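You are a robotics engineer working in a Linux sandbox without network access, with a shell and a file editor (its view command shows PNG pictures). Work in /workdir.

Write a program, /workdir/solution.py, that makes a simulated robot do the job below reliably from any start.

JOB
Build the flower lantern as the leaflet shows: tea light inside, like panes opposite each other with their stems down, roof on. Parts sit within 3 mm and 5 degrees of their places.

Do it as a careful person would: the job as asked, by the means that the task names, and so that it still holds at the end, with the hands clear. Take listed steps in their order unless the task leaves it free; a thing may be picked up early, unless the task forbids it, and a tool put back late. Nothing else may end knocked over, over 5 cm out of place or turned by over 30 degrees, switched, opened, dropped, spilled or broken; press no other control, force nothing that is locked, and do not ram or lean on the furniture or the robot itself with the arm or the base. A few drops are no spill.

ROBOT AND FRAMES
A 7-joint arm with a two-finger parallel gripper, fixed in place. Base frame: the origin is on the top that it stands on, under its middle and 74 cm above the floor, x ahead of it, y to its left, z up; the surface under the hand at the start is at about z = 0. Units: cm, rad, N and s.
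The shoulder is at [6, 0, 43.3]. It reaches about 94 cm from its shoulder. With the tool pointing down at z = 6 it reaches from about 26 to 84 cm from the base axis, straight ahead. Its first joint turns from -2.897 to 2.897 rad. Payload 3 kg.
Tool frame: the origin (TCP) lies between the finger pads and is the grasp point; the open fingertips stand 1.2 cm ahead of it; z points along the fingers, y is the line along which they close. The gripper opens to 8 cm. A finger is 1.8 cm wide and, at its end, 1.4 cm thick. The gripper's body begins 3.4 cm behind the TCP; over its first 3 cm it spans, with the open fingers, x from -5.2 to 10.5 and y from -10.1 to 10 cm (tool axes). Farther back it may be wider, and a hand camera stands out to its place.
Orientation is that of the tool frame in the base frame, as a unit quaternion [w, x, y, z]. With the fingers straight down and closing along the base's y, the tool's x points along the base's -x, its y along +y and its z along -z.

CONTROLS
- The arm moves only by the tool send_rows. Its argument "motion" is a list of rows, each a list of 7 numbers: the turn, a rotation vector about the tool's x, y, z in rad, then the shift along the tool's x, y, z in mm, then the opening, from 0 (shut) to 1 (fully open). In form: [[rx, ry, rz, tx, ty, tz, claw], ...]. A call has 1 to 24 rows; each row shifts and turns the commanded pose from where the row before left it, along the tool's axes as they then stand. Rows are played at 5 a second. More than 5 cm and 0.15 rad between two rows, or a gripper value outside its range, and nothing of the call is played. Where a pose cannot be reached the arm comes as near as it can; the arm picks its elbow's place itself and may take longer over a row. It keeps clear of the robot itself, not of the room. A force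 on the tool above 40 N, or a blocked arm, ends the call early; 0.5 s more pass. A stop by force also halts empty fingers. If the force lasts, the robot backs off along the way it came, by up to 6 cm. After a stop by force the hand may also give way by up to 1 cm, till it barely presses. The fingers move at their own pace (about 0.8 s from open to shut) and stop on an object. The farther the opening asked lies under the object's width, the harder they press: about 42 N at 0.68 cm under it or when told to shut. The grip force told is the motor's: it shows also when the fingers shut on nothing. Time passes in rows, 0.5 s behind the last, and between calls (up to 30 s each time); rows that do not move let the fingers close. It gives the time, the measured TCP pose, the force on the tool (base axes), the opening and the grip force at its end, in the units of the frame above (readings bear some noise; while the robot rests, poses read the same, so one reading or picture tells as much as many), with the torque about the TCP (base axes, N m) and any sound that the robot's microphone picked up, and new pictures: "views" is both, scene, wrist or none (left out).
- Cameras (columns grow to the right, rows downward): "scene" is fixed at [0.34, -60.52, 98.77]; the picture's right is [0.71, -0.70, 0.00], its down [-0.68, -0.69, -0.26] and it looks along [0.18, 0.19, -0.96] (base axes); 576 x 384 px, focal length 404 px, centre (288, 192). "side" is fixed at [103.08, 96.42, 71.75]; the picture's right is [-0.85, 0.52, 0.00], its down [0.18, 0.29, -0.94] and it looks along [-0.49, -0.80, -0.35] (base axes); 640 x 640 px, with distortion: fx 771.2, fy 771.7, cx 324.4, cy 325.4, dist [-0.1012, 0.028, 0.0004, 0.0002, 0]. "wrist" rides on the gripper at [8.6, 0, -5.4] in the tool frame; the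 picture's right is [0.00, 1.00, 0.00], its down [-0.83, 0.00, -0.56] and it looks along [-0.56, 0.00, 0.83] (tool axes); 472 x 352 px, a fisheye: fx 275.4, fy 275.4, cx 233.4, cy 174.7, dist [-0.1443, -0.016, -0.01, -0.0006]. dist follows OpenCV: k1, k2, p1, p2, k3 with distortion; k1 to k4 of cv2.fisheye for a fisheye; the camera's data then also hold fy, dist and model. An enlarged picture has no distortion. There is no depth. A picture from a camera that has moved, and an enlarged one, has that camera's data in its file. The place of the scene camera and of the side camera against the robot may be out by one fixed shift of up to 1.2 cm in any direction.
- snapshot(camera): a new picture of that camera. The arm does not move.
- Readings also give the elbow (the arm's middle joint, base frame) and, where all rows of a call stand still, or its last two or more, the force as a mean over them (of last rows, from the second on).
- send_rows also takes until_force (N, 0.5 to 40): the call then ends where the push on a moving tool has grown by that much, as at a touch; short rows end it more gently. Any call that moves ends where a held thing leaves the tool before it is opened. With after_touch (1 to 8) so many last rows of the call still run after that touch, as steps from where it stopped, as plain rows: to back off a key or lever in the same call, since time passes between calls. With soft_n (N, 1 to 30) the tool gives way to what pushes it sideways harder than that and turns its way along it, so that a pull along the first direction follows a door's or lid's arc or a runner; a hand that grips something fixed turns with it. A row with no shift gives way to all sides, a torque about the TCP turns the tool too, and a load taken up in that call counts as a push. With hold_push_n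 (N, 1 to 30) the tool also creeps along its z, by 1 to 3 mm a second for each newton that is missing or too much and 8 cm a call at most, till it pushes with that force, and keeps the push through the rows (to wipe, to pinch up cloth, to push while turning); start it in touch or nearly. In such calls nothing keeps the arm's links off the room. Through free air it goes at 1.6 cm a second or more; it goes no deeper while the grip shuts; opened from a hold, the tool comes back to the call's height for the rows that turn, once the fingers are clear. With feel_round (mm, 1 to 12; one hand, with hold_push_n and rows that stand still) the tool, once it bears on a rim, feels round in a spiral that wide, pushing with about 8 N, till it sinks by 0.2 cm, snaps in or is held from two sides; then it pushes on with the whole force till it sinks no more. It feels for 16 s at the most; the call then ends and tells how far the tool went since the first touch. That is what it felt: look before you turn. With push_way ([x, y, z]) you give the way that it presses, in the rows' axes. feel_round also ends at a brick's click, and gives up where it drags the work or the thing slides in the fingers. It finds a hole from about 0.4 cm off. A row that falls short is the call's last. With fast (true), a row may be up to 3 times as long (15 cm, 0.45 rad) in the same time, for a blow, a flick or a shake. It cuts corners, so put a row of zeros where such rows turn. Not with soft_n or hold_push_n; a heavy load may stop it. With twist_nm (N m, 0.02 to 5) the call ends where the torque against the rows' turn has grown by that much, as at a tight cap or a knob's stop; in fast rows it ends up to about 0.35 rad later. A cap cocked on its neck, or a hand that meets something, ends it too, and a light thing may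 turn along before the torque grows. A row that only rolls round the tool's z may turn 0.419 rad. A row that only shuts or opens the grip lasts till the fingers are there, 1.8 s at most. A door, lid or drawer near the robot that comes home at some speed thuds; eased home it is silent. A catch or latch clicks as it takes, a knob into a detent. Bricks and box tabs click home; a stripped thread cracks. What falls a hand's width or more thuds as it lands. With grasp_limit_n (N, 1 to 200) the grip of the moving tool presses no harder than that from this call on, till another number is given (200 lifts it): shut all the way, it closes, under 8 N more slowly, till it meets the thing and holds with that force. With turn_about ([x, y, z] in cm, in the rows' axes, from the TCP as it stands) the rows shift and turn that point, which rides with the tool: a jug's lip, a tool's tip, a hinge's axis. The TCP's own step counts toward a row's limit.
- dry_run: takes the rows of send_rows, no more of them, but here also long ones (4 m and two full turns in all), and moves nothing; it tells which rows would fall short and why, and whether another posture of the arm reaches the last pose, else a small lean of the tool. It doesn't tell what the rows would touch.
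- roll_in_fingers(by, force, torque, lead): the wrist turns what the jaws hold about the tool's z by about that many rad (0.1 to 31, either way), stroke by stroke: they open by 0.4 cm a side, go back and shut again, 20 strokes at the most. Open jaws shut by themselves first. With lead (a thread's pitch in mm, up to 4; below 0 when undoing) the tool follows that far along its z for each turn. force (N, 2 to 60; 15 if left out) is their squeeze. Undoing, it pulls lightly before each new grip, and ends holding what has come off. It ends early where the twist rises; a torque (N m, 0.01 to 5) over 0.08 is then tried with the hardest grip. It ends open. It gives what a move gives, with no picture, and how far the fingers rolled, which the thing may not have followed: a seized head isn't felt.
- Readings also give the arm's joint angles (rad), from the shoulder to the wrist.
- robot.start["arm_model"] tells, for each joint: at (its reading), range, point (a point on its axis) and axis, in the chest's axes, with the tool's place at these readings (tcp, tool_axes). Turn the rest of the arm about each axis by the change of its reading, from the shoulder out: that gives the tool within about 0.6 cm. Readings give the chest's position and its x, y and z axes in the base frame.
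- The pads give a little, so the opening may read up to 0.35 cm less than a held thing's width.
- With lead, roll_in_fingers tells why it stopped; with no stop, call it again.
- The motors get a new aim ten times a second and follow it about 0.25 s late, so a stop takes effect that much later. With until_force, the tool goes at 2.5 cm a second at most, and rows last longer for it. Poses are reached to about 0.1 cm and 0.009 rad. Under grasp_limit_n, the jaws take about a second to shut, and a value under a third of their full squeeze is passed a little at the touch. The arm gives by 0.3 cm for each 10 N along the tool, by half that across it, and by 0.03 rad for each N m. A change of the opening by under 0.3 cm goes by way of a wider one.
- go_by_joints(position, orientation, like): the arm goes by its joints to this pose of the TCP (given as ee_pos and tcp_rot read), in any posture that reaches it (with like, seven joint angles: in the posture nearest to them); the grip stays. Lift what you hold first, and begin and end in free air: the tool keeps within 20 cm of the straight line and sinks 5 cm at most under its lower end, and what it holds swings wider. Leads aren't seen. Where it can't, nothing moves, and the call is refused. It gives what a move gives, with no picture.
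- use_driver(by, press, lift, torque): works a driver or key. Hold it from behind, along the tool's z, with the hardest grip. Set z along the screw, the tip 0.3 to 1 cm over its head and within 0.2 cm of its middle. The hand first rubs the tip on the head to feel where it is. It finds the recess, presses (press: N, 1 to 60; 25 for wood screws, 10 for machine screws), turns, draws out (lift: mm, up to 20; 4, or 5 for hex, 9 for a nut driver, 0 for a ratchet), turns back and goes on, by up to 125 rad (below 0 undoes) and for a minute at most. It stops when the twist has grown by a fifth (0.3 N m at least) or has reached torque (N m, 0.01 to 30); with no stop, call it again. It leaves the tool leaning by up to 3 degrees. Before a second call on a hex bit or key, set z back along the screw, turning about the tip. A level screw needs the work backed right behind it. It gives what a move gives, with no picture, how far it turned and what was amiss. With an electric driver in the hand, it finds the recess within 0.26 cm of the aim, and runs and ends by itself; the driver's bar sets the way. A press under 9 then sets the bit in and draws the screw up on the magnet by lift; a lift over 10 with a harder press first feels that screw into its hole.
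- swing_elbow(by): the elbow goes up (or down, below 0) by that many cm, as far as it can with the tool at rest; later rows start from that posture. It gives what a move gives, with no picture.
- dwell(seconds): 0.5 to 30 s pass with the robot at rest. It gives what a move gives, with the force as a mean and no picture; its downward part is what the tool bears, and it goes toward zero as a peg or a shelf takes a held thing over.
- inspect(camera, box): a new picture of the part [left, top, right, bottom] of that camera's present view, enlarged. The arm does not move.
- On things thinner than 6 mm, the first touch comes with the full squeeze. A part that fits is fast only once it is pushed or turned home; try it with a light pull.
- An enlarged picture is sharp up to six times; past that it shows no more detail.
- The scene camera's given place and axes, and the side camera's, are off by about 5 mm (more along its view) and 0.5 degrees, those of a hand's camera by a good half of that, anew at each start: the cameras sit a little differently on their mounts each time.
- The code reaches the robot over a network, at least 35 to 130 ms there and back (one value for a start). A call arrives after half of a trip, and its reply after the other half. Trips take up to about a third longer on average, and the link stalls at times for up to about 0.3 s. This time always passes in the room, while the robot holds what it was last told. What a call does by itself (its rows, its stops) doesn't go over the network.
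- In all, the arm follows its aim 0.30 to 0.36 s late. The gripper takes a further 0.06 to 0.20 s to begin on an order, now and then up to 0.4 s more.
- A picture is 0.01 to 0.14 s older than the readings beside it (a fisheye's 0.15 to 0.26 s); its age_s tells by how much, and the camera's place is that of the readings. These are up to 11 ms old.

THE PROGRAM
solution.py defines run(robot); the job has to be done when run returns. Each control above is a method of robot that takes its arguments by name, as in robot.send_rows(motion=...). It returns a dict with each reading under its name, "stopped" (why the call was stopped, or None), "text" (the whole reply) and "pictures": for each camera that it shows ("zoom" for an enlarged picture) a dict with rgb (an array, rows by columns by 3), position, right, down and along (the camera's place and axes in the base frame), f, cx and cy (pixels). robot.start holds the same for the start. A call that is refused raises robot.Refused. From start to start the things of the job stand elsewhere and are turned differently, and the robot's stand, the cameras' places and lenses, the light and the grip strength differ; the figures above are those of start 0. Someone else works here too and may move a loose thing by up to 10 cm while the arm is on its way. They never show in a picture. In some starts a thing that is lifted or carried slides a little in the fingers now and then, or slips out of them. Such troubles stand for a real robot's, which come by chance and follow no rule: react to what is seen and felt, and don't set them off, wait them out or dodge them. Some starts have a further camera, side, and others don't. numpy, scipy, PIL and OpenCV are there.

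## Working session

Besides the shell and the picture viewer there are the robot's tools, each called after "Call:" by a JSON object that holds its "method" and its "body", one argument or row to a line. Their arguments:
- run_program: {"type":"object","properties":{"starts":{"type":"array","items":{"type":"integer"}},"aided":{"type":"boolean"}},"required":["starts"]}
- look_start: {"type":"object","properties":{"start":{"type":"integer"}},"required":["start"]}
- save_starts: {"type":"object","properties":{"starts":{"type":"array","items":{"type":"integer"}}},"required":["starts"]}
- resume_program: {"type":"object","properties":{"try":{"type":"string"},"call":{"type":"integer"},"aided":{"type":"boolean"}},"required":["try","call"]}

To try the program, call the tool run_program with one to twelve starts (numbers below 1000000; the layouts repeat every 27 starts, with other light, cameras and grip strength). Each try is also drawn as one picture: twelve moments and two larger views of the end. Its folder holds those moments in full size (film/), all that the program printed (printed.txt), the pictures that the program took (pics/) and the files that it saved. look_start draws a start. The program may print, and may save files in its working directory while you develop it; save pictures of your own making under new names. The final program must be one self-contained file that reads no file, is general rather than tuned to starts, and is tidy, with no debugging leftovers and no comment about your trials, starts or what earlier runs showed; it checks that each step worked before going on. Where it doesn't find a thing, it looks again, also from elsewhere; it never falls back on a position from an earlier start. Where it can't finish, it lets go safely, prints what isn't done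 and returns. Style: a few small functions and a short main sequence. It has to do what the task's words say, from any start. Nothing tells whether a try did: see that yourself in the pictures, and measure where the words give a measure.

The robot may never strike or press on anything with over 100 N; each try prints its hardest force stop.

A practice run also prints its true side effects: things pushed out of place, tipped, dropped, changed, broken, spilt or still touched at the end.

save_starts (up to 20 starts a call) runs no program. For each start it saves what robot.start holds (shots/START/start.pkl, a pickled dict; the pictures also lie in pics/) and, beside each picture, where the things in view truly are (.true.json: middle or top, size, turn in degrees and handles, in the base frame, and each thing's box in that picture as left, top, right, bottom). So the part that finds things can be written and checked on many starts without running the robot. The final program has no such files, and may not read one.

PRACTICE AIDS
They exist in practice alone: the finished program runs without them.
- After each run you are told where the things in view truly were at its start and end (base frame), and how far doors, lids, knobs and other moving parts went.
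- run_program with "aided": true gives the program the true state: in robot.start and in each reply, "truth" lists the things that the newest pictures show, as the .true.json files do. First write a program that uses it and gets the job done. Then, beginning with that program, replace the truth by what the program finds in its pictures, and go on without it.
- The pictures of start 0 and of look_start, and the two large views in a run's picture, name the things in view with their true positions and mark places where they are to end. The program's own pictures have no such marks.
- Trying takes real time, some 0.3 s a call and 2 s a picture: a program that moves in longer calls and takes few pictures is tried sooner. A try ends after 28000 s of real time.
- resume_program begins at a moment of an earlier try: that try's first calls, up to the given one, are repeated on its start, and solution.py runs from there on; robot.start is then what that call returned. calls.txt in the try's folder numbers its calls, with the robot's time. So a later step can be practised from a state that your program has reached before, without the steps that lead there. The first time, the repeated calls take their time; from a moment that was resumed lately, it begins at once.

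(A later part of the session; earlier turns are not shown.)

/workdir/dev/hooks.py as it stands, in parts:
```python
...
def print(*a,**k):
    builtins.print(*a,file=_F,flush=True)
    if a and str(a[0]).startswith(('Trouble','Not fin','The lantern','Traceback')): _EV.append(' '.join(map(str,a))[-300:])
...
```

View /workdir/runs/032_start734371/film.png

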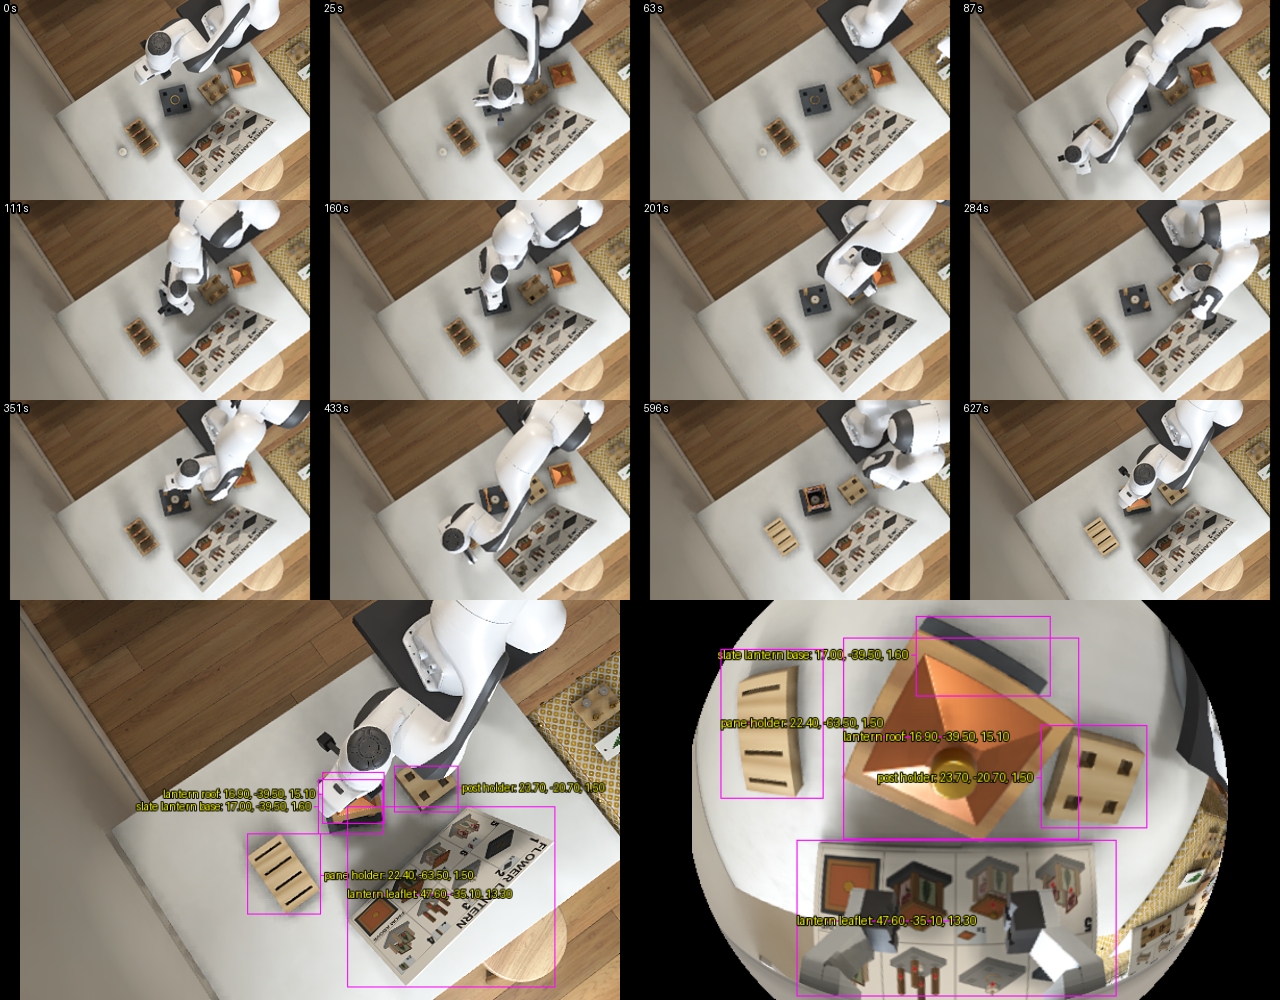

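```bash
cd /workdir && cat > dev/meas032.py <<'EOF'
import numpy as np
# base, light, 4 posts, fern, daisy, fern, daisy, roof: x y z yaw
D={
526021:"51.9 -5.8 1.6 31;51.9 -5.8 4.5 56;50.4 -11.6 7.1 31;46.1 -4.5 7.1 -59;57.6 -7.3 7.1 121;53.3 -0.1 7.1 -149;54.1 -9.4 7.9 31;48.3 -8.0 7.9 -59;49.7 -2.3 7.9 31;55.4 -3.6 7.9 121;51.9 -5.7 15.1 -149",
564247:"36.9 -35.5 1.6 177;36.9 -35.4 4.5 -179;40.9 -40.0 7.1 87;33.0 -31.1 7.1 -93;41.4 -31.5 7.1 177;32.5 -39.5 7.1 -3;36.7 -39.7 7.9 -3;32.8 -35.3 7.9 -93;37.2 -31.3 7.9 -3;41.2 -35.7 7.9 -94;37.0 -35.5 15.1 177",
235131:"36.5 -26.3 1.6 -133;36.5 -26.3 4.5 -157;36.3 -20.3 7.1 -133;30.6 -26.5 7.1 -43;36.7 -32.2 7.1 47;42.5 -26.0 7.1 137;33.6 -29.3 7.9 -43;33.5 -23.4 7.9 -133;39.5 -23.2 7.9 -43;39.6 -29.1 7.9 -133;36.6 -26.2 15.1 47",
773604:"20.1 -41.1 1.6 -77;20.0 -41.1 4.5 148;23.3 -36.1 7.1 -167;15.1 -37.9 7.1 -77;25.1 -44.2 7.1 103;17.0 -46.1 7.1 13;21.1 -45.2 7.9 -167;16.0 -42.0 7.9 -77;19.2 -37.1 7.9 13;24.2 -40.2 7.9 -77;20.0 -41.1 15.1 103",
379687:"32.7 12.8 1.6 -176;32.8 12.7 4.5 46;37.2 8.9 7.1 95;36.6 17.3 7.1 -175;28.8 8.2 7.1 4;28.2 16.6 7.1 -86;33.0 8.6 7.9 4;28.5 12.4 7.9 -86;32.3 16.9 7.9 -175;36.9 13.1 7.9 -86;32.8 12.7 15.1 5",
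777504:"28.7 -40.2 1.6 -47;28.6 -40.2 4.5 105;22.8 -40.0 7.1 -47;34.7 -40.5 7.1 132;29.0 -34.3 7.1 -137;28.5 -46.2 7.1 43;31.6 -43.2 7.9 -137;25.7 -43.1 7.9 133;25.9 -37.2 7.9 -137;31.9 -37.4 7.9 -47;28.8 -40.2 15.1 43",
372813:"40.5 -16.0 1.6 -131;40.6 -16.0 4.5 41;40.1 -10.1 7.1 -132;34.6 -16.4 7.1 -41;46.5 -15.6 7.1 139;40.9 -22.0 7.1 49;37.7 -19.1 7.9 -41;37.3 -13.2 7.9 -131;43.3 -12.9 7.9 -41;43.8 -18.8 7.9 49;40.6 -16.0 15.1 -41",
627415:"43.7 -14.8 1.6 -14;43.6 -14.9 4.5 -138;40.7 -9.8 7.1 -104;38.6 -17.9 7.1 -14;48.8 -11.8 7.1 166;46.8 -19.9 7.1 76;42.7 -19.0 7.9 -14;39.7 -13.9 7.9 -104;44.7 -10.8 7.9 -14;47.8 -15.8 7.9 76;43.7 -14.8 15.1 76",
734371:"17.0 -39.5 1.6 158;17.0 -39.6 4.5 -110;14.7 -34.0 7.1 -112;19.4 -45.0 7.1 68;22.5 -37.2 7.1 158;11.6 -41.9 7.1 -22;15.5 -43.5 7.9 -21;13.2 -37.9 7.9 -112;18.5 -35.6 7.9 -22;20.9 -41.1 7.9 -112;16.9 -39.5 15.1 68",
678789:"44.6 -35.7 1.6 -166;44.6 -35.7 4.5 -130;49.7 -38.7 7.1 104;47.7 -30.6 7.1 -166;41.5 -40.7 7.1 14;39.5 -32.6 7.1 -76;45.7 -39.7 7.9 14;40.5 -36.6 7.9 -76;43.6 -31.6 7.9 14;48.8 -34.6 7.9 -76;44.6 -35.6 15.1 -166",
525065:"37.8 -11.7 1.6 119;37.7 -11.7 4.5 152;32.1 -10.1 7.1 -61;39.4 -5.9 7.1 -150;43.5 -13.3 7.1 119;36.2 -17.4 7.1 30;39.9 -15.4 7.9 29;34.1 -13.8 7.9 -61;35.7 -8.0 7.9 -150;41.5 -9.6 7.9 -61;37.9 -11.7 15.1 119",
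459505:"39.3 6.8 1.6 133;39.3 6.8 4.5 -10;33.4 7.0 7.1 -47;39.1 0.9 7.1 43;39.6 12.7 7.1 -137;45.3 6.6 7.1 132;42.2 3.8 7.9 43;36.3 3.9 7.9 -47;36.5 9.8 7.9 -137;42.5 9.7 7.9 -47;39.5 6.8 15.1 -137"}
def R(a): a=np.radians(a); return np.array([[np.cos(a),-np.sin(a)],[np.sin(a),np.cos(a)]])
def w(a,p): return abs((a+p/2)%p-p/2)
for s,t in D.items():
    A=np.array([r.split() for r in t.split(';')],float); b=A[0]
    L=(A[:,:2]-b[:2])@R(b[3]); Y=A[:,3]-b[3]; e=[];a=[]
    e.append(np.hypot(*L[1])); e.append(np.hypot(*L[10])); a.append(w(Y[10],90))
    for i in range(2,6):
        e.append(np.linalg.norm(np.abs(L[i])-4.2)); a.append(w(np.degrees(np.arctan2(*-np.sign(L[i])[::-1]))-45-Y[i],360))
    for i in range(6,10):
        e.append(np.linalg.norm(np.sort(np.abs(L[i]))-[0,4.2])); a.append(w(Y[i]-(0 if abs(L[i,1])>2 else 90),180))
    print(s,'worst mm %.1f  worst deg %.0f'%(10*max(e),max(a)),'like panes opposite',np.linalg.norm(L[6]+L[8])<.5 and np.linalg.norm(L[7]+L[9])<.5)
EOF
python dev/meas032.py; diff solution.py runs/032_start734371/solution.py && echo "same file"
```

```text
526021 worst mm 1.4  worst deg 0 like panes opposite True
564247 worst mm 1.1  worst deg 1 like panes opposite True
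235131 worst mm 1.4  worst deg 0 like panes opposite True
773604 worst mm 1.0  worst deg 0 like panes opposite True
379687 worst mm 1.4  worst deg 1 like panes opposite True
777504 worst mm 1.4  worst deg 1 like panes opposite True
372813 worst mm 1.4  worst deg 1 like panes opposite True
627415 worst mm 1.4  worst deg 0 like panes opposite True
734371 worst mm 1.3  worst deg 1 like panes opposite True
678789 worst mm 1.5  worst deg 0 like panes opposite True
525065 worst mm 1.0  worst deg 1 like panes opposite True
459505 worst mm 2.0  worst deg 1 like panes opposite True
same file
```

```bash
cd /workdir && for d in runs/029_* runs/032_*; do echo "$d: $(tr '\n' '|' < $d/printed.txt)"; done; ls runs/032_start773604/film; head -5 runs/032_start773604/calls.txt
```

```text
runs/029_start302534: The lantern is built.|
runs/029_start354207: The lantern is built.|
runs/029_start371997: The lantern is built.|
runs/029_start471398: The lantern is built.|
runs/029_start481740: The lantern is built.|
runs/029_start560875: The lantern is built.|
runs/029_start588959: The lantern is built.|
runs/029_start704174: The lantern is built.|
runs/029_start771977: The lantern is built.|
runs/029_start803503: Trouble: the arm was stopped on its way (the held thing left the tool; the commanded pose is now the measured one)|Trouble: the post isn't seen in its seat|Trouble: the post isn't seen in its seat|Trouble: the post isn't seen in its seat|Trouble: the post isn't seen in its seat|Trouble: the post isn't seen in its seat|Trouble: the post isn't seen in its seat|Trouble: the post isn't seen in its seat|Not finished, as the post isn't in its place. Still to set in: post, post, post, fern pane, fern pane, daisy pane, daisy pane, roof|
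runs/029_start832378: Trouble: the leaflet isn't to be seen|The lantern is built.|
runs/029_start956127: Trouble: the post slid in the fingers and was set back|Trouble: the fern pane has slipped out|The lantern is built.|
runs/032_start235131: The lantern is built.|
runs/032_start372813: Trouble: the post slid in the fingers and was set back|The lantern is built.|
runs/032_start379687: The lantern is built.|
runs/032_start459505: The lantern is built.|
runs/032_start525065: The lantern is built.|
runs/032_start526021: Trouble: the tea light isn't where it was|The lantern is built.|
runs/032_start564247: The lantern is built.|
runs/032_start627415: The lantern is built.|
runs/032_start678789: The lantern is built.|
runs/032_start734371: Trouble: the post slid in the fingers and was set back|Trouble: the fern pane has slipped out|The lantern is built.|
runs/032_start773604: Trouble: the fern pane has slipped out|The lantern is built.|
runs/032_start777504: Trouble: the post slid in the fingers and was set back|Trouble: the post slid in the fingers and was set back|The lantern is built.|
00_0s.png
01_22s.png
02_51s.png
03_74s.png
04_99s.png
05_124s.png
06_166s.png
07_206s.png
08_257s.png
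09_319s.png
10_417s.png
11_493s.png
1 1.1 s dwell
2 3.2 s send_rows
3 5.1 s go_by_joints
4 6.2 s dwell
5 6.3 s snapshot
```

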